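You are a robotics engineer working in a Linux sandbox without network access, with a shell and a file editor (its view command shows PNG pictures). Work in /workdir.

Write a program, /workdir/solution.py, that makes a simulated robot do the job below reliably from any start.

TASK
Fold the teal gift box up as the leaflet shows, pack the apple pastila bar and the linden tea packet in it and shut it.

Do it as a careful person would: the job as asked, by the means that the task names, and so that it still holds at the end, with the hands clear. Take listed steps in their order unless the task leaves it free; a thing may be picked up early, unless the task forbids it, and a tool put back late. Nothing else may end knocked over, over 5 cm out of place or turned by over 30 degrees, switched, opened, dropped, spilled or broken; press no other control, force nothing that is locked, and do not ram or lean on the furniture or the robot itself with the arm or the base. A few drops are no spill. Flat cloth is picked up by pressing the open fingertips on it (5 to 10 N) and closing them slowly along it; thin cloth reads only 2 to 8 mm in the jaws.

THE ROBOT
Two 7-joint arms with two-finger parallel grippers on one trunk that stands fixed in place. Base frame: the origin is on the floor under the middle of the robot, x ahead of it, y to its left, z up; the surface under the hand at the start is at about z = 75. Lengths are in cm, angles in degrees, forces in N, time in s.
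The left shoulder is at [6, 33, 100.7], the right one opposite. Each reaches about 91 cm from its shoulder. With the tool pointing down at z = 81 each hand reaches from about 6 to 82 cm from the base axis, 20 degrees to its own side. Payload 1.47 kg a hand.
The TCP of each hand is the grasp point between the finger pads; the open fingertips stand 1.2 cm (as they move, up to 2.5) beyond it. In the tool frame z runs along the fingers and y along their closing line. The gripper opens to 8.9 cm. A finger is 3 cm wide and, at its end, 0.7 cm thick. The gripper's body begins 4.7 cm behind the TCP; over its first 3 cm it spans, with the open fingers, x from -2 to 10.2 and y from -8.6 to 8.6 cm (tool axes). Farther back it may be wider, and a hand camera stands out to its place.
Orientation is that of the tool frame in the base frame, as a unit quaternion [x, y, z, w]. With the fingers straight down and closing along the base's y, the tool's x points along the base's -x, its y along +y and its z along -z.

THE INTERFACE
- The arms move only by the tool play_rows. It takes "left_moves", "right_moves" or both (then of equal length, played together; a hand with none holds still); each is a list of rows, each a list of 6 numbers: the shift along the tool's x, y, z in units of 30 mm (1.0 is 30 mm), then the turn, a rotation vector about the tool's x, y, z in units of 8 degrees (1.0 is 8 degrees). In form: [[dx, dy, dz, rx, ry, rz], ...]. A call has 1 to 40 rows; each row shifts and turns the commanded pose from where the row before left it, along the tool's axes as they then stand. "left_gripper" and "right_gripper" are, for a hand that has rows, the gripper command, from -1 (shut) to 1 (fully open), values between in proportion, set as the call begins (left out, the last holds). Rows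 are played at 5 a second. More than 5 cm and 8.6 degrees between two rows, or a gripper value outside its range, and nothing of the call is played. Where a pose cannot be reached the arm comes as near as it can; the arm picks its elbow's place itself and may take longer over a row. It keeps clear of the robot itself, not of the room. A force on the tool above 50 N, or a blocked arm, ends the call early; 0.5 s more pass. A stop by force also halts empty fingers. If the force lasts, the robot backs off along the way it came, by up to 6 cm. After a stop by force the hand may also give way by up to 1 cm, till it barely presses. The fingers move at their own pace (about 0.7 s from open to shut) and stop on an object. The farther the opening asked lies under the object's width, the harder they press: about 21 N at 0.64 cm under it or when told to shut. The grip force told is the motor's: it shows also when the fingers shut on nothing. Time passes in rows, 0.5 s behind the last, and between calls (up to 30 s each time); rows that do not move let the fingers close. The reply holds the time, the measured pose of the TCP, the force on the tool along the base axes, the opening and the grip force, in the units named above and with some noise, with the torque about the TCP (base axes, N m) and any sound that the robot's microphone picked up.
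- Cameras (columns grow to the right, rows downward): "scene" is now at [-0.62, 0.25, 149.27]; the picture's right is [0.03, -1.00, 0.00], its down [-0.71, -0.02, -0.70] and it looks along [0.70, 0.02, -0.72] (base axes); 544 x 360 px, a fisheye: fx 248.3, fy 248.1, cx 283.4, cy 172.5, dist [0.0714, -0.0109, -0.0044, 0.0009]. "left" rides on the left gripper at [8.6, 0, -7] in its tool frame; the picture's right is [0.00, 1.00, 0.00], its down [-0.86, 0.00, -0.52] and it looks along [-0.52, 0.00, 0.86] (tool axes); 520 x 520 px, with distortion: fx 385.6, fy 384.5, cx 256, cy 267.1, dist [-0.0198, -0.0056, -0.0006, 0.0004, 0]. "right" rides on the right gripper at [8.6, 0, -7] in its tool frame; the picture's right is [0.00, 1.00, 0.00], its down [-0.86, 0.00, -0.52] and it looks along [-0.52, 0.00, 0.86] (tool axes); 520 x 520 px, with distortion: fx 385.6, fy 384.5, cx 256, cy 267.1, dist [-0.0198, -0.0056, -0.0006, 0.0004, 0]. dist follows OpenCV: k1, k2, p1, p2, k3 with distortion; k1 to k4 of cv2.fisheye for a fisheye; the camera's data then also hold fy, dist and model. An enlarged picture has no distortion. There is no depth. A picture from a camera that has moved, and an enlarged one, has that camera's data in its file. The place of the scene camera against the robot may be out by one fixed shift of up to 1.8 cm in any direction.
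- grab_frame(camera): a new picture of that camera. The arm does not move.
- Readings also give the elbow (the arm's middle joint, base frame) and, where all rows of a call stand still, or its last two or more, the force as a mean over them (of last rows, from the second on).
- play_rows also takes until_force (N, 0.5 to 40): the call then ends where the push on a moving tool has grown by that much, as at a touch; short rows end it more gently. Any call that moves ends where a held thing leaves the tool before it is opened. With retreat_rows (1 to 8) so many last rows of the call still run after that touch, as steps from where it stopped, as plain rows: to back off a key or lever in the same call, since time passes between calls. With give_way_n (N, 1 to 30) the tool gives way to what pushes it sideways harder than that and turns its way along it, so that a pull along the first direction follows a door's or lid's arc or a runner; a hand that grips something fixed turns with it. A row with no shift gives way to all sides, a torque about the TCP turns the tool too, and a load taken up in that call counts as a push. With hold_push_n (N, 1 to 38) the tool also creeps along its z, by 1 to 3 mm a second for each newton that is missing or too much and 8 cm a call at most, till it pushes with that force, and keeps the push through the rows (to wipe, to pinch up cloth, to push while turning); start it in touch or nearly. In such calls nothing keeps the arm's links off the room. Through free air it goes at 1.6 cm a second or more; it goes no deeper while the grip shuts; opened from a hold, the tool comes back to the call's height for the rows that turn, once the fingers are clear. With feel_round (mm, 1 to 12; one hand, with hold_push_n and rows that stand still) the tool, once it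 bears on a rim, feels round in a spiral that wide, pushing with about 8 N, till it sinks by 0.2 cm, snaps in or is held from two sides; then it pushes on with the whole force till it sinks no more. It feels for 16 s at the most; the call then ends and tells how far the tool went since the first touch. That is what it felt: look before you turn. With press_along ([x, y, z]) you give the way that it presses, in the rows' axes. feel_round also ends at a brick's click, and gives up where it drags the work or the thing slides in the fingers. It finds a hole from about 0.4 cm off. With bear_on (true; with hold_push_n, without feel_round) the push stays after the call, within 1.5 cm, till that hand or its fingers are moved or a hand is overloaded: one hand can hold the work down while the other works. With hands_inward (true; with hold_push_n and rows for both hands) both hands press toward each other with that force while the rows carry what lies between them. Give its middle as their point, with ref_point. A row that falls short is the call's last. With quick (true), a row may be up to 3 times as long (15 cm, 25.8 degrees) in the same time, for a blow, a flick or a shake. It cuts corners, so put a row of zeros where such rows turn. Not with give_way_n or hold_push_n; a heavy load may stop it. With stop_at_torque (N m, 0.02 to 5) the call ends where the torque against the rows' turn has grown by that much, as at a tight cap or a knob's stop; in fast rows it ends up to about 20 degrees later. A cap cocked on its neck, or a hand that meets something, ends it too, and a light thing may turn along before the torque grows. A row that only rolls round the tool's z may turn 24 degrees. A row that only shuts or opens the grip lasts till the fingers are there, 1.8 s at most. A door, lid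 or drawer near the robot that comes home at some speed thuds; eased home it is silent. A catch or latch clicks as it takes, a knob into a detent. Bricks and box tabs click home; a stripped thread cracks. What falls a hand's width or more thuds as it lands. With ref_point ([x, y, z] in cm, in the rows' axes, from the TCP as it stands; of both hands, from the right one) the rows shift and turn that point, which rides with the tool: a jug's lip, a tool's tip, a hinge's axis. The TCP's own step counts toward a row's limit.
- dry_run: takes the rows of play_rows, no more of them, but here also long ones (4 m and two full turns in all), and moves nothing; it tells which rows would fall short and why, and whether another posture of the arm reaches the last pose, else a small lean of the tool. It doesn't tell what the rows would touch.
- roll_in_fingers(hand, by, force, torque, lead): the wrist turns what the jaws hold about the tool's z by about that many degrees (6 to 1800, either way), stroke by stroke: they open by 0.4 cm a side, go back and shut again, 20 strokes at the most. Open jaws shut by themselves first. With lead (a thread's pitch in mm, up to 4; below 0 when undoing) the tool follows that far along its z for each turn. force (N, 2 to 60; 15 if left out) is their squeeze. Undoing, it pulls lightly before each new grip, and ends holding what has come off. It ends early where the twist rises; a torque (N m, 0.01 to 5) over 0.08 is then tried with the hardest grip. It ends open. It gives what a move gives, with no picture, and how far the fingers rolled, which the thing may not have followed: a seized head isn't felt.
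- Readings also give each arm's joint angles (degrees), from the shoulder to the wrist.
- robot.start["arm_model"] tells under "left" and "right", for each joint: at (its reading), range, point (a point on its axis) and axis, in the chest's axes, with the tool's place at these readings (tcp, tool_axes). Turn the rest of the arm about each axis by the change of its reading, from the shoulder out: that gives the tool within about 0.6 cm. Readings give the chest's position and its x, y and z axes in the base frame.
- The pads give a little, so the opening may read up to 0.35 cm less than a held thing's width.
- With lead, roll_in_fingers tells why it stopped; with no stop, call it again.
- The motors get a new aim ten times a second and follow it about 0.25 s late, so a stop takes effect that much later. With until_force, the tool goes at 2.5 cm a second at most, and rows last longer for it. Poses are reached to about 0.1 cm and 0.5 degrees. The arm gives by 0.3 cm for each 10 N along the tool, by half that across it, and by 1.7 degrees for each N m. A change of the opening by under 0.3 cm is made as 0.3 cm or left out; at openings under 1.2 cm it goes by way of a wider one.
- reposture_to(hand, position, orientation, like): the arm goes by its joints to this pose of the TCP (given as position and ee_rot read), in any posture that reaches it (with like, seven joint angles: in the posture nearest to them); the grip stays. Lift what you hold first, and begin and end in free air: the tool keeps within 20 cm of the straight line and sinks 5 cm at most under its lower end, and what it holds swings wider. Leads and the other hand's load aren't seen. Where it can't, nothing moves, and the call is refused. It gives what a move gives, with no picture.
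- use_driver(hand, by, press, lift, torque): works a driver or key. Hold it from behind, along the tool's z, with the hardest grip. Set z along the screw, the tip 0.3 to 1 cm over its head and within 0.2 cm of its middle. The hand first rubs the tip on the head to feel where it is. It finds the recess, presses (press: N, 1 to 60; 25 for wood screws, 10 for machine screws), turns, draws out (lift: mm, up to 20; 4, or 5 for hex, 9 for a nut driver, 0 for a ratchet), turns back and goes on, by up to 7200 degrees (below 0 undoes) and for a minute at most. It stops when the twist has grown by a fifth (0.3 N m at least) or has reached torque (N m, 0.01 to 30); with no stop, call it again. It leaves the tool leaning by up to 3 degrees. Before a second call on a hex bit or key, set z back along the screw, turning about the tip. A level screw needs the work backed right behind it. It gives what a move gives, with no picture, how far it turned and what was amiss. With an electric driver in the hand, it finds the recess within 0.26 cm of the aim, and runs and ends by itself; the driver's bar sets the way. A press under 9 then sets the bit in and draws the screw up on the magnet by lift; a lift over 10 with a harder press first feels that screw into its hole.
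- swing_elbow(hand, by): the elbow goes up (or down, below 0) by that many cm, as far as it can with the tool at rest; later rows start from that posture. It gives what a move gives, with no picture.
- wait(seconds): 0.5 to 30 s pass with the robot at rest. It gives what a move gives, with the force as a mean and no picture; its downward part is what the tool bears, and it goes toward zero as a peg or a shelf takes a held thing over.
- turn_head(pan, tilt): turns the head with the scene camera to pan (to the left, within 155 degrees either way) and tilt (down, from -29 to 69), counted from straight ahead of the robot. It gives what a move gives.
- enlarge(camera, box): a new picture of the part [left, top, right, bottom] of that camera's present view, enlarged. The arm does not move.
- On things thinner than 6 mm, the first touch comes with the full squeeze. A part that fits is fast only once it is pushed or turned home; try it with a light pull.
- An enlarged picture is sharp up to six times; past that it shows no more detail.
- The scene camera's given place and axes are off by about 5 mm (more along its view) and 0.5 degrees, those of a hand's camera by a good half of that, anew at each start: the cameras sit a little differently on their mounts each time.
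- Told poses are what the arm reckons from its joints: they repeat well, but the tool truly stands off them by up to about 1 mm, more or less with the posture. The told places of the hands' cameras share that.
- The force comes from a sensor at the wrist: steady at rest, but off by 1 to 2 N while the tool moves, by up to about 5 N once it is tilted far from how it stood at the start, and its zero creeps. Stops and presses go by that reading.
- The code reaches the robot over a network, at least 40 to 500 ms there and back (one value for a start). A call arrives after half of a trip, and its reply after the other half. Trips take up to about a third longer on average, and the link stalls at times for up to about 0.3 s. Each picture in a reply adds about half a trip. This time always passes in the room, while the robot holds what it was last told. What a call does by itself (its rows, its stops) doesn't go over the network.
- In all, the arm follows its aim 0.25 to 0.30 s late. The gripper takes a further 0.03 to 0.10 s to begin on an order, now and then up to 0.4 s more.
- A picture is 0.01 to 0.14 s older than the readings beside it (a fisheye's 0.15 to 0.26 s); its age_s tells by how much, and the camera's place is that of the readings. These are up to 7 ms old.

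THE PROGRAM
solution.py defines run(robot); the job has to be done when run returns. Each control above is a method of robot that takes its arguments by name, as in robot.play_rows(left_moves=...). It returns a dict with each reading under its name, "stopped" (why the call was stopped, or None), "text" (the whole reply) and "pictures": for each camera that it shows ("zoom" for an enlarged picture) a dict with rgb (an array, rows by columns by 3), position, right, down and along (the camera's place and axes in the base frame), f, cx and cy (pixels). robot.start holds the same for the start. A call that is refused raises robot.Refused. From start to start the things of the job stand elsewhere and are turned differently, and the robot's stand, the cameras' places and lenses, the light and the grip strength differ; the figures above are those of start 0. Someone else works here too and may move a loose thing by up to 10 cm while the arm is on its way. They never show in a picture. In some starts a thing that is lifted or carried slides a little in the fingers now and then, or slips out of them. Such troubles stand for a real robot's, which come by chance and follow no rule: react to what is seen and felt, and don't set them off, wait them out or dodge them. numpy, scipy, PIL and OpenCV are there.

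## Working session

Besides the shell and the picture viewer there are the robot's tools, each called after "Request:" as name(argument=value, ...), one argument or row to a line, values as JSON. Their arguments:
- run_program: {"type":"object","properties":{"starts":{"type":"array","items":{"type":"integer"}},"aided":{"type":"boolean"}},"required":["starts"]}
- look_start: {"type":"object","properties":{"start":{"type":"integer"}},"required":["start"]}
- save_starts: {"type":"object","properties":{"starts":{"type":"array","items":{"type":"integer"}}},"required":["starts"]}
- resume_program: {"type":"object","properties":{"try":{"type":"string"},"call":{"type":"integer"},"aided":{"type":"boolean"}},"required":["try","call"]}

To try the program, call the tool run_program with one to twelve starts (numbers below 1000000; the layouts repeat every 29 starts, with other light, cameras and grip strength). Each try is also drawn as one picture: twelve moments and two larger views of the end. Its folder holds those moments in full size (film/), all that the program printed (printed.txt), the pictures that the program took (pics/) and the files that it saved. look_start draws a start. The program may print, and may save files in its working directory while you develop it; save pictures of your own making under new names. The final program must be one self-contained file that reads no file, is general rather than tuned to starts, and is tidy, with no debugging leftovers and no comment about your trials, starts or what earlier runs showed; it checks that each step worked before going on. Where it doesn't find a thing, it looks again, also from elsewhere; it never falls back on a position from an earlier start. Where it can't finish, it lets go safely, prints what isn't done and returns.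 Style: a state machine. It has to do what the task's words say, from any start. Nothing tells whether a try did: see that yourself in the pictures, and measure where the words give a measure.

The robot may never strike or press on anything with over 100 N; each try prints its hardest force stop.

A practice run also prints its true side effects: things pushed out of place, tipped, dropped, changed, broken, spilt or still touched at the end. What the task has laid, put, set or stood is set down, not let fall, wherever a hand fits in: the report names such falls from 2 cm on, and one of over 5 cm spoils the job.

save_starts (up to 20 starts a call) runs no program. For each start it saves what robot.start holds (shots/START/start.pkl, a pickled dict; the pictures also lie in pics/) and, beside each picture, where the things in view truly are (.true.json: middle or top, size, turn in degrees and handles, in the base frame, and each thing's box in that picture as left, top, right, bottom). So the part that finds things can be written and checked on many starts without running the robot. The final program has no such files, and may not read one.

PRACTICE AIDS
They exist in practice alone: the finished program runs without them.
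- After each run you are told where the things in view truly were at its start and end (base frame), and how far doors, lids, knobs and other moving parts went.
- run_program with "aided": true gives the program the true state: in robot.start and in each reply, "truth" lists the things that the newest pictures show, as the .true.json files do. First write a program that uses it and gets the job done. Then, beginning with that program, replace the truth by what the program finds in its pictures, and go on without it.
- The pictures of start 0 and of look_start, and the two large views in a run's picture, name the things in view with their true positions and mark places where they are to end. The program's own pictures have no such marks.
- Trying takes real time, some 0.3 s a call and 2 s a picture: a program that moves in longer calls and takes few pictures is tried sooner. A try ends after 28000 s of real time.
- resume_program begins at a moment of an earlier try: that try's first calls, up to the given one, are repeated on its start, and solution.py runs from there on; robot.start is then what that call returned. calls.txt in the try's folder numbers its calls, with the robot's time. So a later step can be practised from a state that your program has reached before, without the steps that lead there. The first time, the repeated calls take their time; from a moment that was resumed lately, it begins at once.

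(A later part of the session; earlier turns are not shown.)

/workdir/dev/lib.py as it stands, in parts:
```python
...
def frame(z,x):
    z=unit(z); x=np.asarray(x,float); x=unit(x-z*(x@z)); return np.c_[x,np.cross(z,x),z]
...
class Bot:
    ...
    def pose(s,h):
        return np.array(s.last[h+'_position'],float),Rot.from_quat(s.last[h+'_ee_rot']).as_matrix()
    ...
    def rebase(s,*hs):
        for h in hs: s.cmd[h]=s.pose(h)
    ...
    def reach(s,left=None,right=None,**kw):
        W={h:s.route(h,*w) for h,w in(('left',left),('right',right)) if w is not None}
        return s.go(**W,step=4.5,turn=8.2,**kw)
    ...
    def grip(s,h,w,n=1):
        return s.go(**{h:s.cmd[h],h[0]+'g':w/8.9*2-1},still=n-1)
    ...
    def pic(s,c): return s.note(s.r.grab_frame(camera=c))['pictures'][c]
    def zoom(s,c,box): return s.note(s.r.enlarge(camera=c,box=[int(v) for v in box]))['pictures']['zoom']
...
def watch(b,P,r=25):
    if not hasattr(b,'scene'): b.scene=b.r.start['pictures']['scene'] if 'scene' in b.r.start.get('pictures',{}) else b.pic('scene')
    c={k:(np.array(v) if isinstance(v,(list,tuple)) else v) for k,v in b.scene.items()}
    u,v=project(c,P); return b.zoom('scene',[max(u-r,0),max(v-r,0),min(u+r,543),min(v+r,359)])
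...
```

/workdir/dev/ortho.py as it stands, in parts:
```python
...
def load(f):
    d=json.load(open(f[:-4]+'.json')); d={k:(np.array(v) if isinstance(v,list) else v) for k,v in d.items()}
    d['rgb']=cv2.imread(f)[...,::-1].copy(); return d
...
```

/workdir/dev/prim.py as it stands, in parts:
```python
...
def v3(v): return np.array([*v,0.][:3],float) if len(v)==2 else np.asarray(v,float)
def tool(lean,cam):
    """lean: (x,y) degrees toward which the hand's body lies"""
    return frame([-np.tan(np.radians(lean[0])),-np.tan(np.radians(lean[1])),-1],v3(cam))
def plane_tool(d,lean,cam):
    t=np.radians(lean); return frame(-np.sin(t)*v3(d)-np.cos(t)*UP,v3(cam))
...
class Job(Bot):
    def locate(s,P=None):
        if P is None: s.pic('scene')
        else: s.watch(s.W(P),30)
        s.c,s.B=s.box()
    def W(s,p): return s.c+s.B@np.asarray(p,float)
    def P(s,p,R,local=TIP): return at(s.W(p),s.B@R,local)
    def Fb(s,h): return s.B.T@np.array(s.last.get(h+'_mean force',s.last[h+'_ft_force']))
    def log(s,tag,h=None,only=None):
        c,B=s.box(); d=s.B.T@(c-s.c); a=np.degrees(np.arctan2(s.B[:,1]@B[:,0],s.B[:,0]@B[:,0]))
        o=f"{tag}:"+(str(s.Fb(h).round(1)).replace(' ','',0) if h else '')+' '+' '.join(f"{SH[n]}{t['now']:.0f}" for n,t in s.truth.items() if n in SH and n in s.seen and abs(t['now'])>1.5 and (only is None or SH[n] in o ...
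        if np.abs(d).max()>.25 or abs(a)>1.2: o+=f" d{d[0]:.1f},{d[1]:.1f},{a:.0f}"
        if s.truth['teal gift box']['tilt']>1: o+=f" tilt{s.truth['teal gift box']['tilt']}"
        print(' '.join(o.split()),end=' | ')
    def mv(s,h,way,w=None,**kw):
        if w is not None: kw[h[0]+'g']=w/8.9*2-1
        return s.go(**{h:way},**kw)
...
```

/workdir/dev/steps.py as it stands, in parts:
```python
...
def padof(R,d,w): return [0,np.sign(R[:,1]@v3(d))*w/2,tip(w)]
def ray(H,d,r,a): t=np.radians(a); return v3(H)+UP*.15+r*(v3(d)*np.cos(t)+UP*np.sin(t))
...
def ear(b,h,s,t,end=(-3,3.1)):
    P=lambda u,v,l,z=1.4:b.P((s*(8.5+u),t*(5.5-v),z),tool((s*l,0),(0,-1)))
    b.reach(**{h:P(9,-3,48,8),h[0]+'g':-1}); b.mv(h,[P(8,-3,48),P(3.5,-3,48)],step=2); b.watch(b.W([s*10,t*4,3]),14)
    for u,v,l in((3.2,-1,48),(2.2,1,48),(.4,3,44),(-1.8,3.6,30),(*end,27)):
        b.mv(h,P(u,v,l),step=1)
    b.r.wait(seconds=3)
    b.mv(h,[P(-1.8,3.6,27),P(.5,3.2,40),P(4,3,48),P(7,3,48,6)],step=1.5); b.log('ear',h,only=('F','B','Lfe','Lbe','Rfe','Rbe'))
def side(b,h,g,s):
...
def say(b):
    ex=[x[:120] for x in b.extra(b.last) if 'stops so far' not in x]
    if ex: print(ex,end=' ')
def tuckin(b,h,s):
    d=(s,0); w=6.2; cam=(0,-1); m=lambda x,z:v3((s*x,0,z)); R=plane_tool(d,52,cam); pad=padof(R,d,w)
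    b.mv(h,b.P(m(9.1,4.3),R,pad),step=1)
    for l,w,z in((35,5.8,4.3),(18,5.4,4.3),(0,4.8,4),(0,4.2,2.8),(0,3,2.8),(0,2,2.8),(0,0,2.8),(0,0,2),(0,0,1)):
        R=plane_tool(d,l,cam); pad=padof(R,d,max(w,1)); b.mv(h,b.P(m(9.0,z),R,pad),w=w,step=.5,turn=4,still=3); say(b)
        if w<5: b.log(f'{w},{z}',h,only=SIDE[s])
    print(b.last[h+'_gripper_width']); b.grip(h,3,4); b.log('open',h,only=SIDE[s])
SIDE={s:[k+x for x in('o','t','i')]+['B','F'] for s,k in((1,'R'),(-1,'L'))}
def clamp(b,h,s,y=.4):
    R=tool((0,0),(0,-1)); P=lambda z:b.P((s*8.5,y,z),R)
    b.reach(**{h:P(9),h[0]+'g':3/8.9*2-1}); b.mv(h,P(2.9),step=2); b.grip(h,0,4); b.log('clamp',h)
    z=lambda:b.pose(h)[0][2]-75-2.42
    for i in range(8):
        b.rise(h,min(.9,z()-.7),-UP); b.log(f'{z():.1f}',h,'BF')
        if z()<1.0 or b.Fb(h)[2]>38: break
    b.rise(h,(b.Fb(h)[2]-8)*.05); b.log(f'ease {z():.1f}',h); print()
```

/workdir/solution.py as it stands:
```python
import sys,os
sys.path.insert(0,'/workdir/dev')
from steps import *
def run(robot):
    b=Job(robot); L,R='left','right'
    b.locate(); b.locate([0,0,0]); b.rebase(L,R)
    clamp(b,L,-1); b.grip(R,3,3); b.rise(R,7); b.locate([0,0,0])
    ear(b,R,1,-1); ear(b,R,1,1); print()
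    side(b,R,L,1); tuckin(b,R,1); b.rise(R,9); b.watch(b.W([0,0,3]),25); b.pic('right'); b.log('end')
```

```bash
cd /workdir; ls runs | tail -50; ls runs/043_start17 runs/043_start17/pics runs/043_start17/film; cat runs/043_start17/printed.txt; cat dev/kin.py dev/ortho.py dev/mont.py dev/p; nproc; free -g; python -c "import mujoco; print(mujoco.__version__)"
```

```text
002_start1
003_start0
004_start5
005_start5
006_start5
007_start5
008_start5
009_start5
010_start5
011_start5
012_start5
013_start5
014_start5
015_start5
016_start5
017_start5
018_start5
019_start5
020_start5
021_start19
022_start19
023_start19
024_start19
025_start19
026_start19
027_start17
028_start17
029_start17
030_start17
031_start17
032_start17
033_start17
034_start17
035_start17
036_start17
037_start17
038_start17
039_start17
040_start17
041_start17
042_start17
043_start17
runs/043_start17:
calls.txt
film
film.png
pics
printed.txt
solution.py

runs/043_start17/film:
00_251s.png
01_253s.png
02_253s.png
03_253s.png
04_253s.png
05_267s.png
06_267s.png
07_283s.png
08_283s.png
09_299s.png
10_299s.png
11_305s.png

runs/043_start17/pics:
172_scene.json
172_scene.png
173_scene.json
173_scene.png
174_zoom.json
174_zoom.png
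187_zoom.json
187_zoom.png
191_zoom.json
191_zoom.png
202_zoom.json
202_zoom.png
clamp:[0.5 0.1 0.3] F90 Rfe-5 Lbe90 Lfe90 B74 Rbe-5 lid-27 | 2.8:[-1.8 -4.5 14.9] F90 B74 | 2.4:[-2.3 -7.4 25.7] F92 B77 | 1.6:[-1.1 -6.1 26.8] F92 B84 | 0.8:[-0.8 -4.5 25.1] F93 B92 d0.2,-0.0,-1 | ease 0.7:[ 1. -0. 11.2] F92 Rfe-5 Lbe91 Lfe91 B92 Rbe-5 lid-27 | 
ear:[-0.3 -0.2 -0.3] F92 Rfe96 Lbe92 Lfe92 B92 d-0.4,0.1,-0 |   ! right err [ 0.35 -0.93  0.24] []
SHORT t 304.5 | l [52.81  8.13 78.1 ] F [-0.7  6.9 12. ] w 0.36 g 24.6 | r [54.05 -9.71 78.74] F [  1.  -11.8   2.6] w 0.0 g 22.2
[ 67.7  40.3 -56.8 118.   81.5  61.3 144.3]
Traceback (most recent call last):
  File "solution.py", line 8, in run
    ear(b,R,1,-1); ear(b,R,1,1); print()
                   ~~~^^^^^^^^^
  File "/workdir/dev/steps.py", line 45, in ear
    b.mv(h,P(u,v,l),step=1)
    ~~~~^^^^^^^^^^^^^^^^^^^
  File "/workdir/dev/prim.py", line 30, in mv
    return s.go(**{h:way},**kw)
           ~~~~^^^^^^^^^^^^^^^^
  File "/workdir/dev/lib.py", line 60, in go
    if not r['stopped'] and e>1 and 'hold_push_n' not in kw and 'give_way_n' not in kw: s.show('SHORT'); print(s.q(h)); raise RuntimeError('short')
                                                                                                                        ^^^^^^^^^^^^^^^^^^^^^^^^^^^
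RuntimeError: short
import numpy as np
from scipy.spatial.transform import Rotation as Rot
def skew(a): return np.array([[0,-a[2],a[1]],[a[2],0,-a[0]],[-a[1],a[0],0]])
class Chain:
    def __init__(s,start,h):
        m=start['arm_model'][h]; A=np.array(start['chest axes']).T; o=np.array(start['chest position'])
        s.at=np.array(m['at']); s.rng=np.array(m['range']); s.pt=np.array(m['point'])@A.T+o
        s.ax=np.array(m['axis'])@A.T; s.ax/=np.linalg.norm(s.ax,axis=1)[:,None]
        s.tcp=A@np.array(m['tcp'])+o; s.R=Rot.from_matrix(A@np.array(m['tool_axes']).T).as_matrix()
        s.K=[skew(a) for a in s.ax]; s.K2=[k@k for k in s.K]
    def fk(s,q):
        R=np.eye(3); t=np.zeros(3); P=np.zeros((7,3)); X=np.zeros((7,3)); d=np.radians(q-s.at)
        for i in range(7):
            P[i]=R@s.pt[i]+t; X[i]=R@s.ax[i]
            Q=np.eye(3)+np.sin(d[i])*s.K[i]+(1-np.cos(d[i]))*s.K2[i]
            t=t+R@(s.pt[i]-Q@s.pt[i]); R=R@Q
        return R@s.tcp+t,R@s.R,P,X
    def ik(s,p,R,q0,n=60,pull=0.):
        q=np.array(q0,float)
        for _ in range(n):
            t,Q,P,X=s.fk(q)
            e=np.r_[p-t,20*Rot.from_matrix(R@Q.T).as_rotvec()]
            if np.abs(e).max()<0.01: break
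            J=np.r_[np.cross(X,t-P).T,20*X.T]
            dq=np.degrees(J.T@np.linalg.solve(J@J.T+2*np.eye(6),e))
            dq*=min(1,15/np.abs(dq).max())
            q=np.clip(q+dq,s.rng[:,0]+3,s.rng[:,1]-3)
        return q,np.abs(e).max()
import json,numpy as np,cv2
def load(f):
    d=json.load(open(f[:-4]+'.json')); d={k:(np.array(v) if isinstance(v,list) else v) for k,v in d.items()}
    d['rgb']=cv2.imread(f)[...,::-1].copy(); return d
def project(c,P):
    d=np.asarray(P,float)-c['position']; x,y,z=d@c['right'],d@c['down'],d@c['along']
    k=c.get('dist')
    if c.get('model')=='fisheye':
        r=np.hypot(x,y)+1e-9; t=np.arctan2(r,z); s=t*(1+k[0]*t**2+k[1]*t**4+k[2]*t**6+k[3]*t**8)/r; u,v=x*s,y*s
    else:
        z=np.maximum(z,1e-3); u,v=x/z,y/z
        if k is not None:
            r2=np.minimum(u*u+v*v,2); s=1+k[0]*r2+k[1]*r2**2+k[4]*r2**3
            u,v=u*s+2*k[2]*u*v+k[3]*(r2+2*u*u),v*s+k[2]*(r2+2*v*v)+2*k[3]*u*v
    return np.stack([c['cx']+c['f']*u,c['cy']+c.get('fy',c['f'])*v],-1)
def ortho(c,o,ex,ey,xr,yr,res):
    xs=np.arange(xr[0],xr[1],1/res); ys=np.arange(yr[1],yr[0],-1/res)
    P=o+xs[None,:,None]*ex+ys[:,None,None]*ey
    uv=project(c,P).astype(np.float32)
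    return cv2.remap(c['rgb'],uv[...,0],uv[...,1],cv2.INTER_CUBIC)
def grid(im,xr,yr,res,step=1):
    im=im.copy(); ov=im.copy()
    for x in np.arange(np.ceil(xr[0]),xr[1],step):
        u=int(round((x-xr[0])*res)); cv2.line(ov,(u,0),(u,im.shape[0]),(255,255,0) if x%5==0 else (255,128,128),1)
    for y in np.arange(np.ceil(yr[0]),yr[1],step):
        v=int(round((yr[1]-y)*res)); cv2.line(ov,(0,v),(im.shape[1],v),(255,255,0) if y%5==0 else (255,128,128),1)
    im=cv2.addWeighted(im,.7,ov,.3,0)
    for x in np.arange(np.ceil(xr[0]/5)*5,xr[1],5): cv2.putText(im,str(int(x)),(int((x-xr[0])*res)+2,12),0,.45,(255,255,0),1)
    for y in np.arange(np.ceil(yr[0]/5)*5,yr[1],5): cv2.putText(im,str(int(y)),(2,int((yr[1]-y)*res)-2),0,.45,(255,255,0),1)
    return im
import sys,glob
from PIL import Image,ImageDraw
# mont.py cols size files...
cols=int(sys.argv[1]); sz=int(sys.argv[2]); fs=sys.argv[3:]
ims=[Image.open(f).convert('RGB') for f in fs]
h=max(int(sz*i.size[1]/i.size[0]) for i in ims)
W=Image.new('RGB',(cols*sz,h*((len(ims)+cols-1)//cols)))
for k,(i,f) in enumerate(zip(ims,fs)):
    i=i.resize((sz,int(sz*i.size[1]/i.size[0])),Image.LANCZOS); ImageDraw.Draw(i).text((3,3),f.split('/')[-1][:-4],fill=(255,255,0))
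    W.paste(i,((k%cols)*sz,(k//cols)*h))
W.save('/workdir/pics/m.png')
#!/bin/bash
d=$(ls -d /workdir/runs/*/ | tail -1); echo $d; cut -c1-${2:-230} $d/printed.txt | tail -${1:-60}; tail -1 $d/calls.txt
2
               total        used        free      shared  buff/cache   available
Mem:               3           0           3           0           0           3
Swap:              0           0           0
3.10.0
```

View /workdir/start0/pics/000_scene.png

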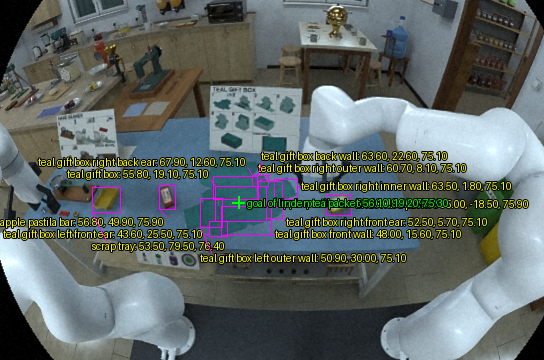

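View /workdir/runs/043_start17/film.png

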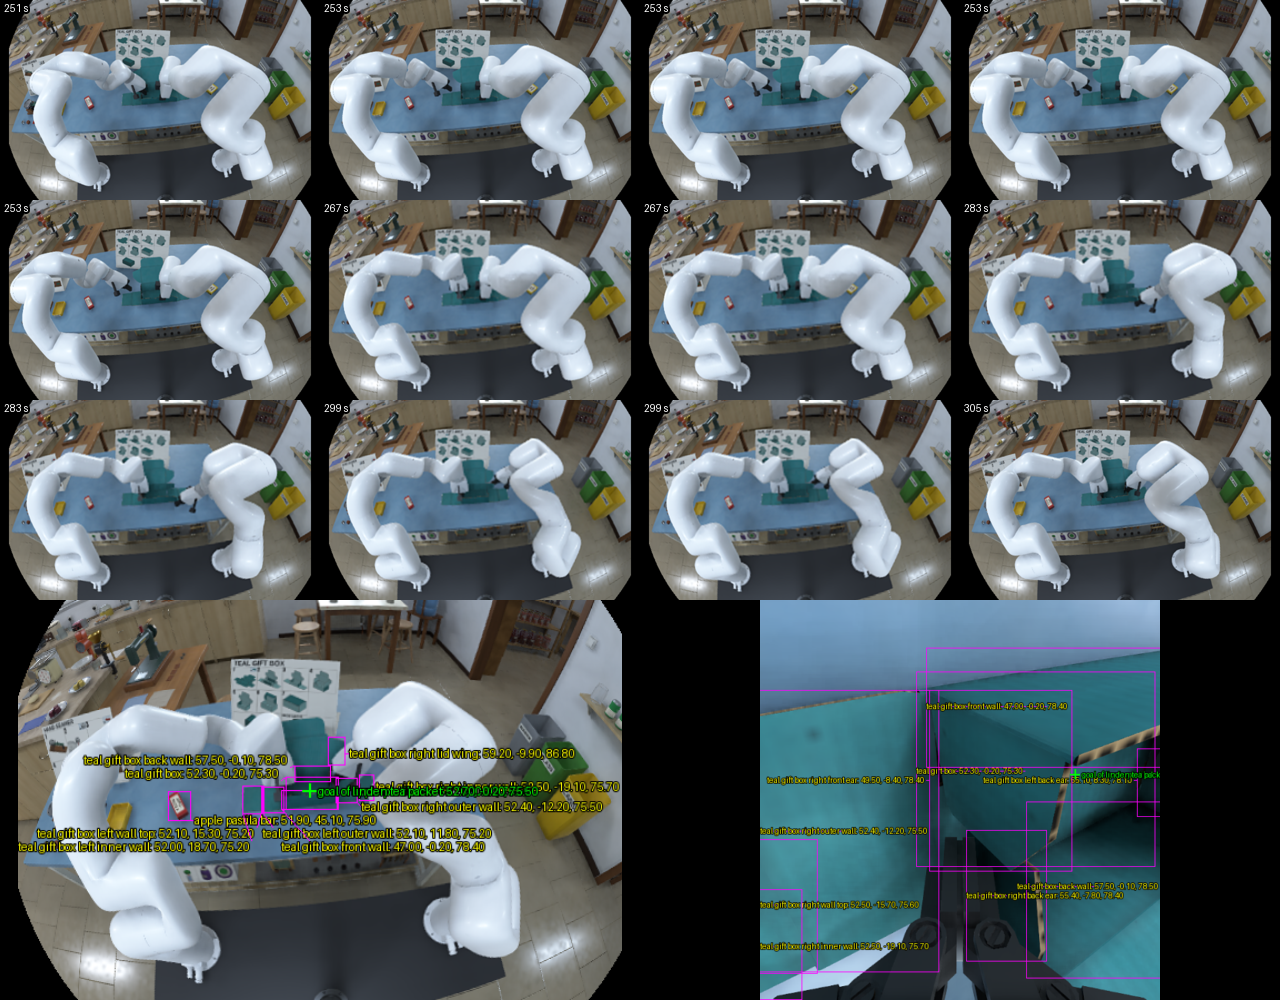

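```bash
cd /workdir; cat runs/043_start17/calls.txt | cut -c1-150 | tail -45; cat runs/033_start17/solution.py; cat runs/036_start17/solution.py; cat runs/039_start17/solution.py
```

```text
121 225.5 s play_rows
122 231.1 s wait
123 233.7 s play_rows
124 235.6 s play_rows
125 237.6 s play_rows
126 237.7 s enlarge
127 239.2 s play_rows
128 240.7 s play_rows
129 242.2 s play_rows
130 243.7 s play_rows
131 245.0 s play_rows
132 250.6 s wait
133 253.2 s play_rows
134 253.3 s grab_frame
135 253.5 s grab_frame
136 253.6 s enlarge
137 262.5 s play_rows
138 265.6 s play_rows
139 267.0 s play_rows
140 268.9 s play_rows
141 270.0 s play_rows
142 271.0 s play_rows
143 272.1 s play_rows
144 273.1 s play_rows
145 274.2 s play_rows
146 275.7 s play_rows
147 277.1 s play_rows
148 277.2 s enlarge
149 280.8 s play_rows
150 282.9 s play_rows
151 283.0 s enlarge
152 284.3 s play_rows
153 285.6 s play_rows
154 286.8 s play_rows
155 288.1 s play_rows
156 289.1 s play_rows
157 292.8 s wait
158 295.4 s play_rows
159 297.1 s play_rows
160 299.3 s play_rows
161 299.4 s enlarge
162 300.7 s play_rows
163 302.0 s play_rows
164 303.2 s play_rows
165 304.5 s play_rows
import sys,os
sys.path.insert(0,'/workdir/dev')
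from prim import *
def run(robot):
    b=Job(robot); K,F='left','right'; h=F
    b.park(K); b.locate(); b.locate([0,-5,0]); b.log('free',h); b.rebase(h)
    H=v3((3,-5.4)); a=90
    for a1 in(110,130,145,157,90):
        b.turn(h,H+UP*.15,(-1,0),a1-a,still=2); a=a1; b.log(f'{a} {b.Mb(h)[0]:.2f}',h)
    b.grip(h,4,3); b.log('rest'); print()
    for a1 in(65,50,35):
        b.grip(h,0,3); b.turn(h,H+UP*.15,(-1,0),a1-90,still=2); b.log(f'{a1} {b.Mb(h)[0]:.2f}',h); b.turn(h,H+UP*.15,(-1,0),90-a1); b.grip(h,7,3); b.log('rest')
import sys,os
sys.path.insert(0,'/workdir/dev')
from steps import *
def run(robot):
    b=Job(robot); K,F='left','right'; cam=(1,0)
    b.locate(); b.rise(F,8); b.pic('scene')
    b.truth.setdefault('linden tea packet',dict(centre=[53.2,-26.8,75.9],yaw=124))
    shift(b,K,'bar',(52,45)); shift(b,F,'tea',(53,-40)); print()
    b.locate([0,0,0]); handle(b,F,0,cam,a=84); b.turn(F,v3((0,-5.4))+UP*.15,(-1,0),6)
    back(b,K,F,cam)
import sys,os
sys.path.insert(0,'/workdir/dev')
from steps import *
def run(robot):
    b=Job(robot); K,F='left','right'; cam=(1,0)
    b.locate(); b.locate([0,0,0]); b.rebase(F)
    back(b,K,F,cam); print()
    handle(b,F,4.5,cam,lean=12,a=84); b.turn(F,v3((0,-5.4))+UP*.15,(-1,0),6)
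    carry(b,F,(52,0),-90)
    ear(b,K,-1,-1); ear(b,K,-1,1)
```

```bash
cd /workdir; python - <<'E'
s=open('dev/steps.py').read()
i=s.index('def clamp(')
s=s[:i]+'''def clamp(b,h,s,y=.4):
    R=tool((0,0),(0,-1)); P=lambda z:b.P((s*8.5,y,z),R)
    b.reach(**{h:P(9),h[0]+'g':3/8.9*2-1}); b.mv(h,P(2.9),step=2); b.grip(h,0,4); b.log('clamp',h,'BF')
def square(b,h):
    z=lambda:b.pose(h)[0][2]-75-2.42
    for i in range(8):
        b.rise(h,min(.9,z()-.7),-UP)
        if z()<1.0 or b.Fb(h)[2]>38: break
    b.rise(h,(b.Fb(h)[2]-8)*.05); b.log(f'square {z():.1f}',h); print()
'''
open('dev/steps.py','w').write(s)
s=open('dev/lib.py').read()
s=s.replace("if not r['stopped'] and e>1 and 'hold_push_n'","if not r['stopped'] and e>2.5 and 'hold_push_n'")
open('dev/lib.py','w').write(s)
E
cat > solution.py <<'E'
import sys,os
sys.path.insert(0,'/workdir/dev')
from steps import *
def run(robot):
    b=Job(robot); L,R='left','right'
    b.locate(); b.locate([0,0,0]); b.rebase(L,R)
    clamp(b,L,-1); b.grip(R,3,3); b.rise(R,7); b.locate([0,0,0])
    ear(b,R,1,-1); b.locate([0,0,0]); ear(b,R,1,1); print()
    square(b,L); b.locate([0,0,0])
    side(b,R,L,1); tuckin(b,R,1); b.rise(R,9); b.watch(b.W([0,0,3]),25); b.pic('right'); b.log('end')
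E
```

```text
(no output)
```

Request:
resume_program(
  try="runs/039_start17",
  call=133,
  aided=true,
)

```text
start 17: the program ran to its end; ended at 361 s after 64 calls; force stops 1, the hardest at 50 N; side effects: gift left front ear is still touched; gift left back ear is still touched; picture: runs/044_start17/film.png
truly, at the start (base frame, cm): teal gift box middle [52.0, -4.1, 75.1], turned 12.0 degrees; apple pastila bar middle [50.9, 31.6, 75.9], turned -148.0 degrees; teal gift box inside top [52.0, -3.7, 75.3], turned 12.0 degrees; linden tea packet middle [53.2, -26.8, 75.9], turned 124.0 degrees; teal gift box left front ear middle [43.1, -14.5, 75.1], turned to -0.0 degrees (shut 90.0, open 0.0); teal gift box lid middle [48.6, 12.5, 75.1], turned to -0.0 degrees (shut 90.0, open 0.0); teal gift box left lid wing middle [38.8, 10.5, 75.1], turned to 0.0 degrees (shut 90.0, open 0.0); teal gift box tuck flap middle [47.0, 20.4, 75.1], turned to -0.0 degrees (shut 90.0, open 0.0); teal gift box left wall top middle [36.9, -7.2, 75.1], turned to 0.0 degrees (shut 90.0, open 0.0); teal gift box left outer wall middle [40.3, -6.5, 75.1], turned to -0.0 degrees (shut 90.0, open 0.0); teal gift box left inner wall middle [33.5, -7.9, 75.1], turned to 0.0 degrees (shut 90.0, open 0.0); teal gift box back wall middle [50.3, 4.3, 75.1], turned to -0.0 degrees (shut 90.0, open 0.0); teal gift box front wall middle [53.7, -12.4, 75.1], turned to 0.0 degrees (shut 90.0, open 0.0); teal gift box left back ear middle [39.7, 2.0, 75.1], turned to 0.0 degrees (shut 90.0, open 0.0); teal gift box right lid wing middle [58.5, 14.5, 75.1], turned to 0.0 degrees (shut 90.0, open 0.0); teal gift box right back ear middle [61.0, 6.3, 75.1], turned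 to 0.0 degrees (shut 90.0, open 0.0)
truly, at the end (base frame, cm): teal gift box middle [52.6, -1.1, 75.2], turned -90.0 degrees; apple pastila bar middle [51.9, 45.1, 75.9], turned -148.0 degrees; teal gift box inside top [53.0, -1.1, 75.3], turned -90.0 degrees; linden tea packet middle [53.0, -40.0, 75.9], turned 124.0 degrees; teal gift box left back ear middle [55.5, 7.4, 78.1], turned to 90.0 degrees (shut 90.0, open 0.0); teal gift box left front ear middle [49.7, 7.4, 78.1], turned to 89.9 degrees (shut 90.0, open 0.0); teal gift box left outer wall middle [52.6, 10.9, 75.2], turned to 0.7 degrees (shut 90.0, open 0.0); teal gift box right inner wall middle [52.7, -11.0, 82.1], turned to 65.7 degrees (shut 90.0, open 0.0); teal gift box right lid wing middle [60.1, -11.1, 86.2], turned to 0.2 degrees (shut 90.0, open 0.0); teal gift box left wall top middle [52.6, 14.4, 75.2], turned to -0.0 degrees (shut 90.0, open 0.0); teal gift box right wall top middle [52.7, -13.9, 80.5], turned to 38.4 degrees (shut 90.0, open 0.0); teal gift box right back ear middle [55.6, -9.6, 78.1], turned to 87.9 degrees (shut 90.0, open 0.0); teal gift box back wall middle [57.9, -1.1, 78.3], turned to 91.7 degrees (shut 90.0, open 0.0); teal gift box right front ear middle [49.8, -9.7, 78.1], turned to 87.9 degrees (shut 90.0, open 0.0); teal gift box right outer wall middle [52.7, -11.9, 77.7], turned to 51.2 degrees (shut 90.0, open 0.0); teal gift box front wall middle [47.3, -1.1, 78.3], turned to 91.7 degrees (shut 90.0, open 0.0)
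truly, parts that move: teal gift box left front ear turns from 90 (shut) to 0 (open) degrees: -0 at the start, -0 to 94.1 on the way, 89.9 at the end; teal gift box lid turns from 90 (shut) to 0 (open) degrees: -0 at the start, -27.1 to -0 on the way, -27.1 at the end; teal gift box left lid wing turns from 90 (shut) to 0 (open) degrees: 0 at the start, 0 to 0.3 on the way, 0.3 at the end; teal gift box tuck flap turns from 90 (shut) to 0 (open) degrees: -0 at the start, -0 to -0 on the way, -0 at the end; teal gift box left wall top turns from 90 (shut) to 0 (open) degrees: 0 at the start, 0 to 0 on the way, -0 at the end; teal gift box left outer wall turns from 90 (shut) to 0 (open) degrees: -0 at the start, -0 to 7.8 on the way, 0.7 at the end; teal gift box left inner wall turns from 90 (shut) to 0 (open) degrees: 0 at the start, 0 to 0 on the way, -0 at the end; teal gift box back wall turns from 90 (shut) to 0 (open) degrees: -0 at the start, -0 to 92.6 on the way, 91.7 at the end
clamp:[0.4 0.4 0.4] F90 B74 | ear:[-0.2 0. -0.3] F89 Rfe88 Lbe90 Lfe90 B74 | ear:[-0.1 -0.5 -0.3] F89 Rfe88 Lbe90 Lfe90 B73 Rbe86 | 
square 0.8:[2.2 2.1 8.7] F92 Rfe87 Lbe90 Lfe90 B92 Rbe86 d0.5,0.7,0 | 
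roll:[2.1 1.4 8.8] F92 B92 tilt8 | down:[-0. -0.8 9.5] F92 Ro7 B92 Ri4 Rt4 | 40:[ 0.4 0.3 -0.6] F92 Ro33 B92 Ri7 Rt8 | 70:[ 0.5 -0.4 -0.3] F92 Ro64 B92 Ri6 Rt7 | 90:[0.5 0.3 0. ] F92 Ro85 B92 Ri6 Rt7 | 130:[ 2. -0.1 0.7] F92 B92 Ri13 Rt27 | 170:[ 2.3 -1.6 3.2] Ro90 B92 Ri15 Rt62 | rel:[ 0.2 -0.1 -0.1] F92 Ro48 B92 Rt29 | 
4.8,4:[-0.9 0.1 1.7] F91 Ro90 B91 Ri59 Rt66 | 4.2,2.8:[-0.9 0.5 1.8] F91 Ro90 B91 Ri73 Rt67 | 3,2.8:[-1.9 0.9 -0. ] F91 Ro90 B91 Ri86 Rt66 | 2,2.8:[-1.9 0.2 -0.1] F91 Ro90 B91 Ri99 Rt66 | 0,2.8:[-2.3 0.6 -0.2] F91 Ro90 B91 Ri113 Rt66 | 0,2:[-1.5 -6.4 13.6] F91 Ro90 B91 Ri114 Rt66 |   ! right err [0.15 0.05 1.66] ['stops so far: 1, the hardest at 50 N']
0,1:[ 0.5 -14.8 31.8] F91 Ro90 B91 Ri113 Rt67 | 0.91
open:[-1.1 0.1 0.7] F91 Ro89 B91 Ri104 Rt60 | end: F92 Rfe88 Lbe90 Lfe90 Ro51 B92 Rbe88 Ri66 Rt38 |
```

```bash
cd /workdir; python - <<'E'
import json,glob
seen={}
for f in glob.glob('shots/*/pics/*.true.json'):
    for t in json.load(open(f)) if isinstance(json.load(open(f)),list) else json.load(open(f))['things']:
        seen.setdefault(t['name'],t)
for k,t in seen.items():
    if 'gift' in k and 'left' not in k: print({a:b for a,b in t.items() if a not in('box',)})
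E
ls runs/044_start17/pics; tail -22 runs/044_start17/calls.txt
```

```text
{'name': 'teal gift box', 'centre': [54.1, 4.0, 75.1], 'size': [17.6, 10.8, 0.3], 'yaw': -125.0, 'tilt': 0, 'foot_top_z': [75.0, 75.3]}
{'name': 'teal gift box inside', 'top': [54.5, 3.8, 75.3], 'size': [13.2, 8.1], 'yaw': -125.0}
{'name': 'teal gift box right wall top', 'centre': [45.2, -8.6, 75.1], 'moves': 'turns', 'axis': [-0.82, 0.58, 0.0], 'pivot': [45.4, -8.3, 75.1], 'now': 0.0, 'shut_open': [90.0, 0.0]}
{'name': 'teal gift box right inner wall', 'centre': [43.2, -11.4, 75.1], 'handles': [[41.9, -13.3, 75.1]], 'moves': 'turns', 'axis': [-0.82, 0.58, 0.0], 'pivot': [45.0, -8.9, 75.1], 'now': 0.0, 'shut_open': [90.0, 0.0]}
{'name': 'teal gift box right outer wall', 'centre': [47.2, -5.8, 75.1], 'moves': 'turns', 'axis': [-0.82, 0.58, 0.0], 'pivot': [49.0, -3.2, 75.1], 'now': -0.0, 'shut_open': [90.0, 0.0]}
{'name': 'teal gift box right back ear', 'centre': [54.7, -9.7, 75.1], 'handles': [[53.4, -11.0, 75.1]], 'moves': 'turns', 'axis': [-0.82, 0.58, 0.0], 'pivot': [56.3, -7.9, 75.1], 'now': 0.0, 'shut_open': [90.0, 0.0]}
{'name': 'teal gift box right front ear', 'centre': [41.0, 0.0, 75.1], 'handles': [[40.3, -1.7, 75.1]], 'moves': 'turns', 'axis': [-0.82, 0.58, 0.0], 'pivot': [42.2, 2.1, 75.1], 'now': -0.0, 'shut_open': [90.0, 0.0]}
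{'name': 'teal gift box front wall', 'centre': [47.2, 9.0, 75.1], 'moves': 'turns', 'axis': [0.58, 0.82, 0.0], 'pivot': [49.7, 7.2, 75.1], 'now': 0.0, 'shut_open': [90.0, 0.0]}
{'name': 'teal gift box right lid wing', 'centre': [62.2, -13.9, 75.1], 'handles': [[61.7, -16.4, 75.1]], 'moves': 'turns', 'axis': [-0.82, 0.58, 0.0], 'pivot': [63.4, -11.9, 75.1], 'now': 0.0, 'shut_open': [90.0, 0.0]}
{'name': 'teal gift box back wall', 'centre': [61.1, -0.9, 75.1], 'moves': 'turns', 'axis': [-0.58, -0.82, 0.0], 'pivot': [58.5, 0.9, 75.1], 'now': -0.0, 'shut_open': [90.0, 0.0]}
{'name': 'teal gift box lid', 'centre': [68.0, -5.8, 75.1], 'moves': 'turns', 'axis': [-0.58, -0.82, 0.0], 'pivot': [63.7, -2.7, 75.1], 'now': -0.0, 'shut_open': [90.0, 0.0]}
{'name': 'teal gift box tuck flap', 'centre': [47.0, 20.4, 75.1], 'handles': [[46.6, 22.3, 75.1]], 'moves': 'turns', 'axis': [0.98, 0.2, 0.0], 'pivot': [47.6, 17.6, 75.1], 'now': -0.0, 'shut_open': [90.0, 0.0]}
172_scene.json
172_scene.png
173_scene.json
173_scene.png
174_zoom.json
174_zoom.png
182_zoom.json
182_zoom.png
185_zoom.json
185_zoom.png
194_zoom.json
194_zoom.png
197_zoom.json
197_zoom.png
214_zoom.json
214_zoom.png
216_zoom.json
216_zoom.png
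240_zoom.json
240_zoom.png
241_right.json
241_right.png
176 322.6 s play_rows
177 323.7 s play_rows
178 325.6 s play_rows
179 327.4 s play_rows
180 329.3 s play_rows
181 331.1 s play_rows
182 333.0 s play_rows
183 336.1 s play_rows
184 338.8 s play_rows
185 341.0 s play_rows
186 343.3 s play_rows
187 345.5 s play_rows
188 347.4 s play_rows
189 349.0 s play_rows
190 350.7 s play_rows
191 352.4 s play_rows
192 354.0 s play_rows
193 355.7 s play_rows
194 359.2 s play_rows
195 360.8 s play_rows
196 360.9 s enlarge
197 361.1 s grab_frame
```

```bash
cd /workdir; cat > solution.py <<'E'
import sys,os
sys.path.insert(0,'/workdir/dev')
from steps import *
def run(robot):
    b=Job(robot); L,R='left','right'
    b.locate(); b.locate([0,0,0]); b.rebase(L,R); b.log('s',R)
    b.pic('right'); b.zoom('right',[130,200,390,460]); b.watch(b.W([8,0,4]),9)
    b.grip(L,3,3); b.rise(L,8); b.locate([0,0,0]); b.log('Lfree',R)
    Rl=tool((-50,0),(0,-1)); Rl=frame([1,0,-.5],[0,0,1]); b.reach(left=b.P((-8,0,9),Rl)); b.pic('left'); b.zoom('left',[130,100,390,360]); b.log('x',R)
E
```

```text
(no output)
```

Request:
resume_program(
  try="runs/044_start17",
  call=191,
  aided=true,
)

```text
start 17: the program ran to its end; ended at 362 s after 12 calls; force stops 1, the hardest at 50 N; side effects: gift right side is still touched; gift right inner is still touched; picture: runs/045_start17/film.png
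truly, at the start (base frame, cm): teal gift box middle [52.0, -4.1, 75.1], turned 12.0 degrees; apple pastila bar middle [50.9, 31.6, 75.9], turned -148.0 degrees; teal gift box inside top [52.0, -3.7, 75.3], turned 12.0 degrees; linden tea packet middle [53.2, -26.8, 75.9], turned 124.0 degrees; teal gift box left front ear middle [43.1, -14.5, 75.1], turned to -0.0 degrees (shut 90.0, open 0.0); teal gift box lid middle [48.6, 12.5, 75.1], turned to -0.0 degrees (shut 90.0, open 0.0); teal gift box left lid wing middle [38.8, 10.5, 75.1], turned to 0.0 degrees (shut 90.0, open 0.0); teal gift box tuck flap middle [47.0, 20.4, 75.1], turned to -0.0 degrees (shut 90.0, open 0.0); teal gift box left wall top middle [36.9, -7.2, 75.1], turned to 0.0 degrees (shut 90.0, open 0.0); teal gift box left outer wall middle [40.3, -6.5, 75.1], turned to -0.0 degrees (shut 90.0, open 0.0); teal gift box left inner wall middle [33.5, -7.9, 75.1], turned to 0.0 degrees (shut 90.0, open 0.0); teal gift box back wall middle [50.3, 4.3, 75.1], turned to -0.0 degrees (shut 90.0, open 0.0); teal gift box front wall middle [53.7, -12.4, 75.1], turned to 0.0 degrees (shut 90.0, open 0.0); teal gift box left back ear middle [39.7, 2.0, 75.1], turned to 0.0 degrees (shut 90.0, open 0.0); teal gift box right lid wing middle [58.5, 14.5, 75.1], turned to 0.0 degrees (shut 90.0, open 0.0); teal gift box right back ear middle [61.0, 6.3, 75.1], turned to 0.0 degrees (shut 90.0, open 0.0)
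truly, at the end (base frame, cm): teal gift box middle [52.5, -1.1, 75.2], turned -90.0 degrees; apple pastila bar middle [51.9, 45.1, 75.9], turned -148.0 degrees; teal gift box inside top [52.9, -1.1, 75.3], turned -90.0 degrees; teal gift box right wall top middle [52.6, -9.6, 81.6], turned to 68.6 degrees (shut 90.0, open 0.0); teal gift box right inner wall middle [52.6, -9.3, 78.6], turned to 111.4 degrees (shut 90.0, open 0.0); teal gift box right outer wall middle [52.6, -9.9, 78.3], turned to 90.0 degrees (shut 90.0, open 0.0); teal gift box right back ear middle [55.5, -9.6, 78.1], turned to 89.6 degrees (shut 90.0, open 0.0); teal gift box right front ear middle [49.1, -9.6, 78.5], turned to 89.6 degrees (shut 90.0, open 0.0); teal gift box left lid wing middle [60.0, 8.9, 86.2], turned to 0.3 degrees (shut 90.0, open 0.0); teal gift box left front ear middle [49.1, 7.4, 78.5], turned to 89.3 degrees (shut 90.0, open 0.0); teal gift box left back ear middle [55.5, 7.4, 78.1], turned to 88.6 degrees (shut 90.0, open 0.0); teal gift box right lid wing middle [60.1, -11.1, 86.2], turned to 0.2 degrees (shut 90.0, open 0.0); teal gift box back wall middle [57.9, -1.1, 78.3], turned to 91.3 degrees (shut 90.0, open 0.0); teal gift box left outer wall middle [52.5, 10.9, 75.2], turned to 0.0 degrees (shut 90.0, open 0.0); teal gift box front wall middle [46.7, -1.1, 78.2], turned to 81.8 degrees (shut 90.0, open 0.0); teal gift box left wall top middle [52.5, 14.4, 75.2], turned to 0.1 degrees (shut 90.0, open 0.0)
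truly, parts that move: teal gift box left front ear turns from 90 (shut) to 0 (open) degrees: -0 at the start, -0 to 94.1 on the way, 89.3 at the end; teal gift box lid turns from 90 (shut) to 0 (open) degrees: -0 at the start, -27.1 to -0 on the way, -27.1 at the end; teal gift box left lid wing turns from 90 (shut) to 0 (open) degrees: 0 at the start, 0 to 0.3 on the way, 0.3 at the end; teal gift box tuck flap turns from 90 (shut) to 0 (open) degrees: -0 at the start, -0 to 1 on the way, 1 at the end; teal gift box left wall top turns from 90 (shut) to 0 (open) degrees: 0 at the start, 0 to 0.1 on the way, 0.1 at the end; teal gift box left outer wall turns from 90 (shut) to 0 (open) degrees: -0 at the start, -0 to 7.6 on the way, 0 at the end; teal gift box left inner wall turns from 90 (shut) to 0 (open) degrees: 0 at the start, 0 to 0 on the way, 0 at the end; teal gift box back wall turns from 90 (shut) to 0 (open) degrees: -0 at the start, -0 to 92.6 on the way, 91.3 at the end
s:[-2.8 0. 0. ] Ro90 Lbe90 Rbe90 Lfe90 Rfe90 B91 F82 lid-27 | Lfree:[-0.5 0.2 -0.3] Ri111 Ro90 Lbe89 Rbe90 Lfe89 Rfe90 B91 F82 lid-27 Rt69 | x:[-0.3 0.1 -0.3] Ri111 Ro90 Lbe89 Rbe90 Lfe89 Rfe90 B91 F82 Rt69 |
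```

```bash
cd /workdir; ls runs/045_start17/pics; python dev/mont.py 3 430 $(ls runs/045_start17/pics/*.png | tail -7 | grep -v scene)
```

```text
237_scene.json
237_scene.png
238_scene.json
238_scene.png
239_zoom.json
239_zoom.png
240_right.json
240_right.png
241_zoom.json
241_zoom.png
242_zoom.json
242_zoom.png
245_zoom.json
245_zoom.png
247_left.json
247_left.png
248_zoom.json
248_zoom.png
```

View /workdir/pics/m.png

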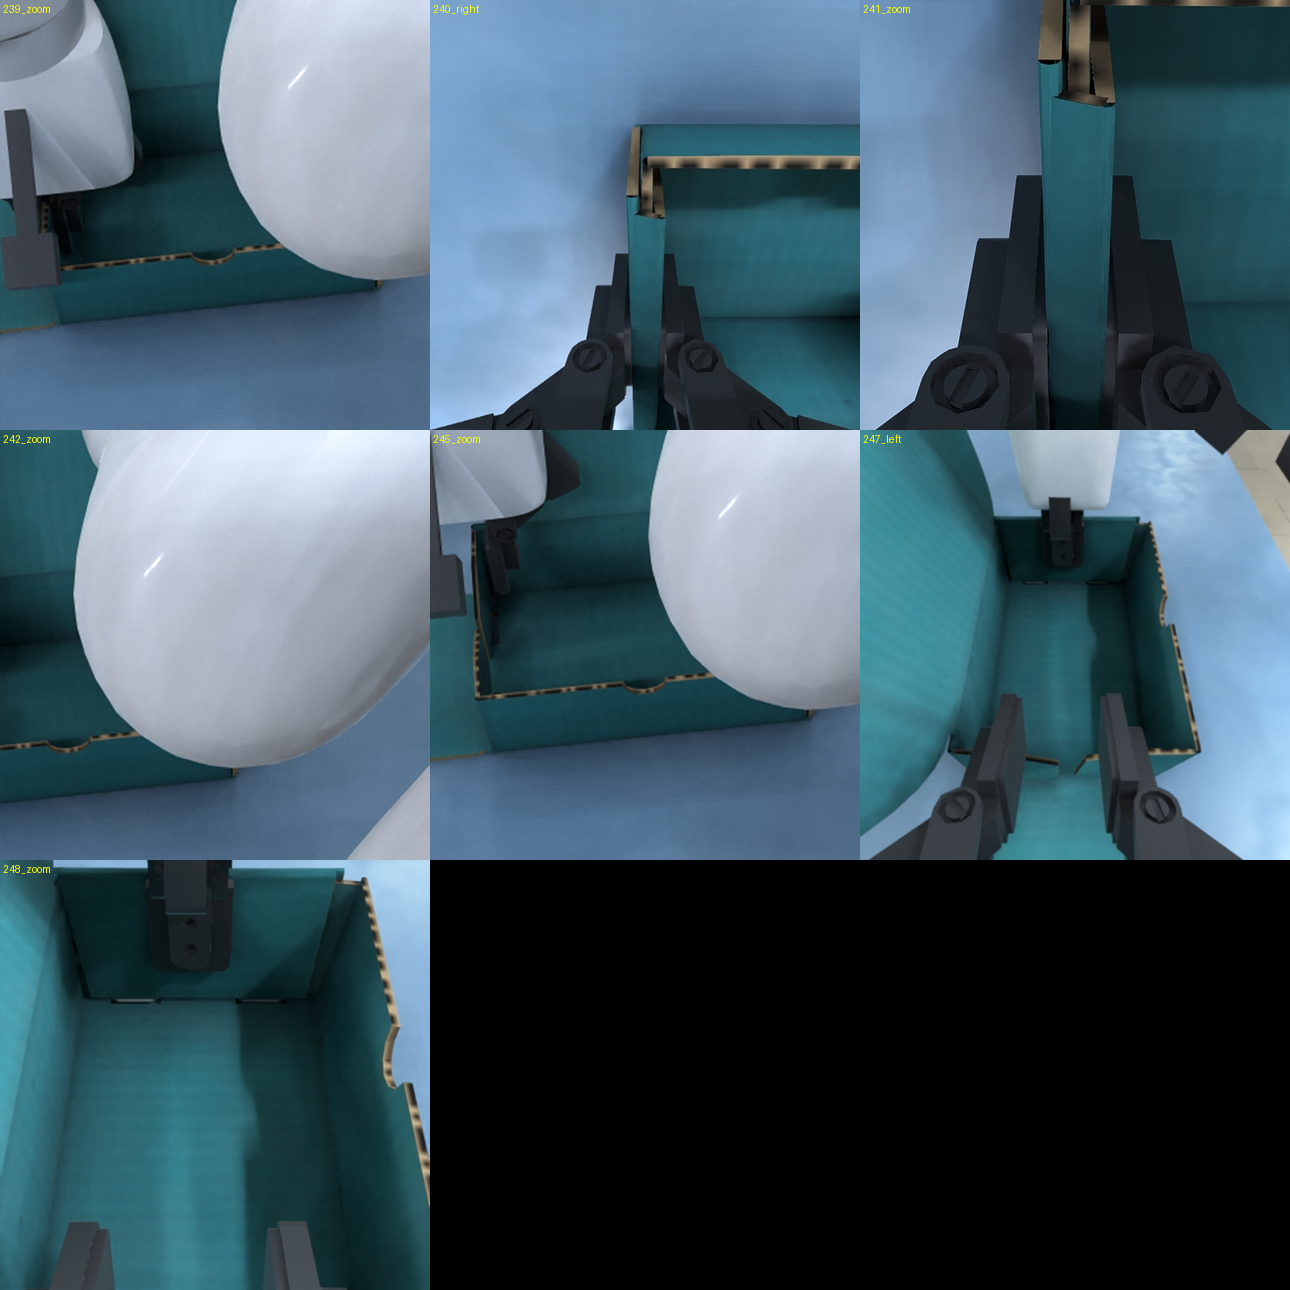

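```bash
cd /workdir; cat > solution.py <<'E'
import sys,os
sys.path.insert(0,'/workdir/dev')
from steps import *
def run(robot):
    b=Job(robot); L,h='left','right'; s=1
    b.locate(); b.locate([0,0,0]); b.rebase(L,h); b.watch(b.W([10,0,8]),18); b.log('s',h)
    d=(s,0); w=7; cam=(0,-1); T=(s*8.83,0,6.3); m=lambda x,z:v3((s*x,0,z))
    def P(r,a,l,off=.2):
        R=plane_tool(d,l,cam); t=np.radians(a); return b.P(ray(T,d,r,a)+off*(v3(d)*np.sin(t)-UP*np.cos(t)),R,padof(R,d,w))
    b.mv(h,P(2,90,52),w=w,step=1); b.log('low',h,SIDE[s])
    for a,l in((110,45),(130,35),(150,22),(165,12),(180,5),(195,0),(210,0)):
        b.mv(h,P(2,a,l),step=.4,turn=3,still=2); b.log(a,h,SIDE[s]); say(b)
    b.pic('right'); b.zoom('right',[130,200,390,460]); b.watch(b.W([10,0,8]),18)
    w=6.2; R=plane_tool(d,52,cam); pad=padof(R,d,w)
    b.mv(h,[P(2,150,22),P(3,100,45),b.P(m(19,9),R,pad),b.P(m(19,4.3),R,pad)],step=1.5); b.log('rel',h,SIDE[s]); print()
    b.mv(h,b.P(m(9.1,4.3),R,pad),step=1,w=w)
    for l,w,z in((35,5.8,4.3),(18,5.4,4.3),(0,4.8,4),(0,4.2,2.8),(0,3,2.8),(0,2,2.8),(0,0,2.8)):
        R=plane_tool(d,l,cam); pad=padof(R,d,max(w,1)); b.mv(h,b.P(m(9.0,z),R,pad),w=w,step=.5,turn=4,still=3); say(b)
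        b.log(f'{w},{z}',h,only=SIDE[s])
    b.grip(h,3,4); b.rise(h,8); b.log('open',h,only=SIDE[s])
E
```

```text
(no output)
```

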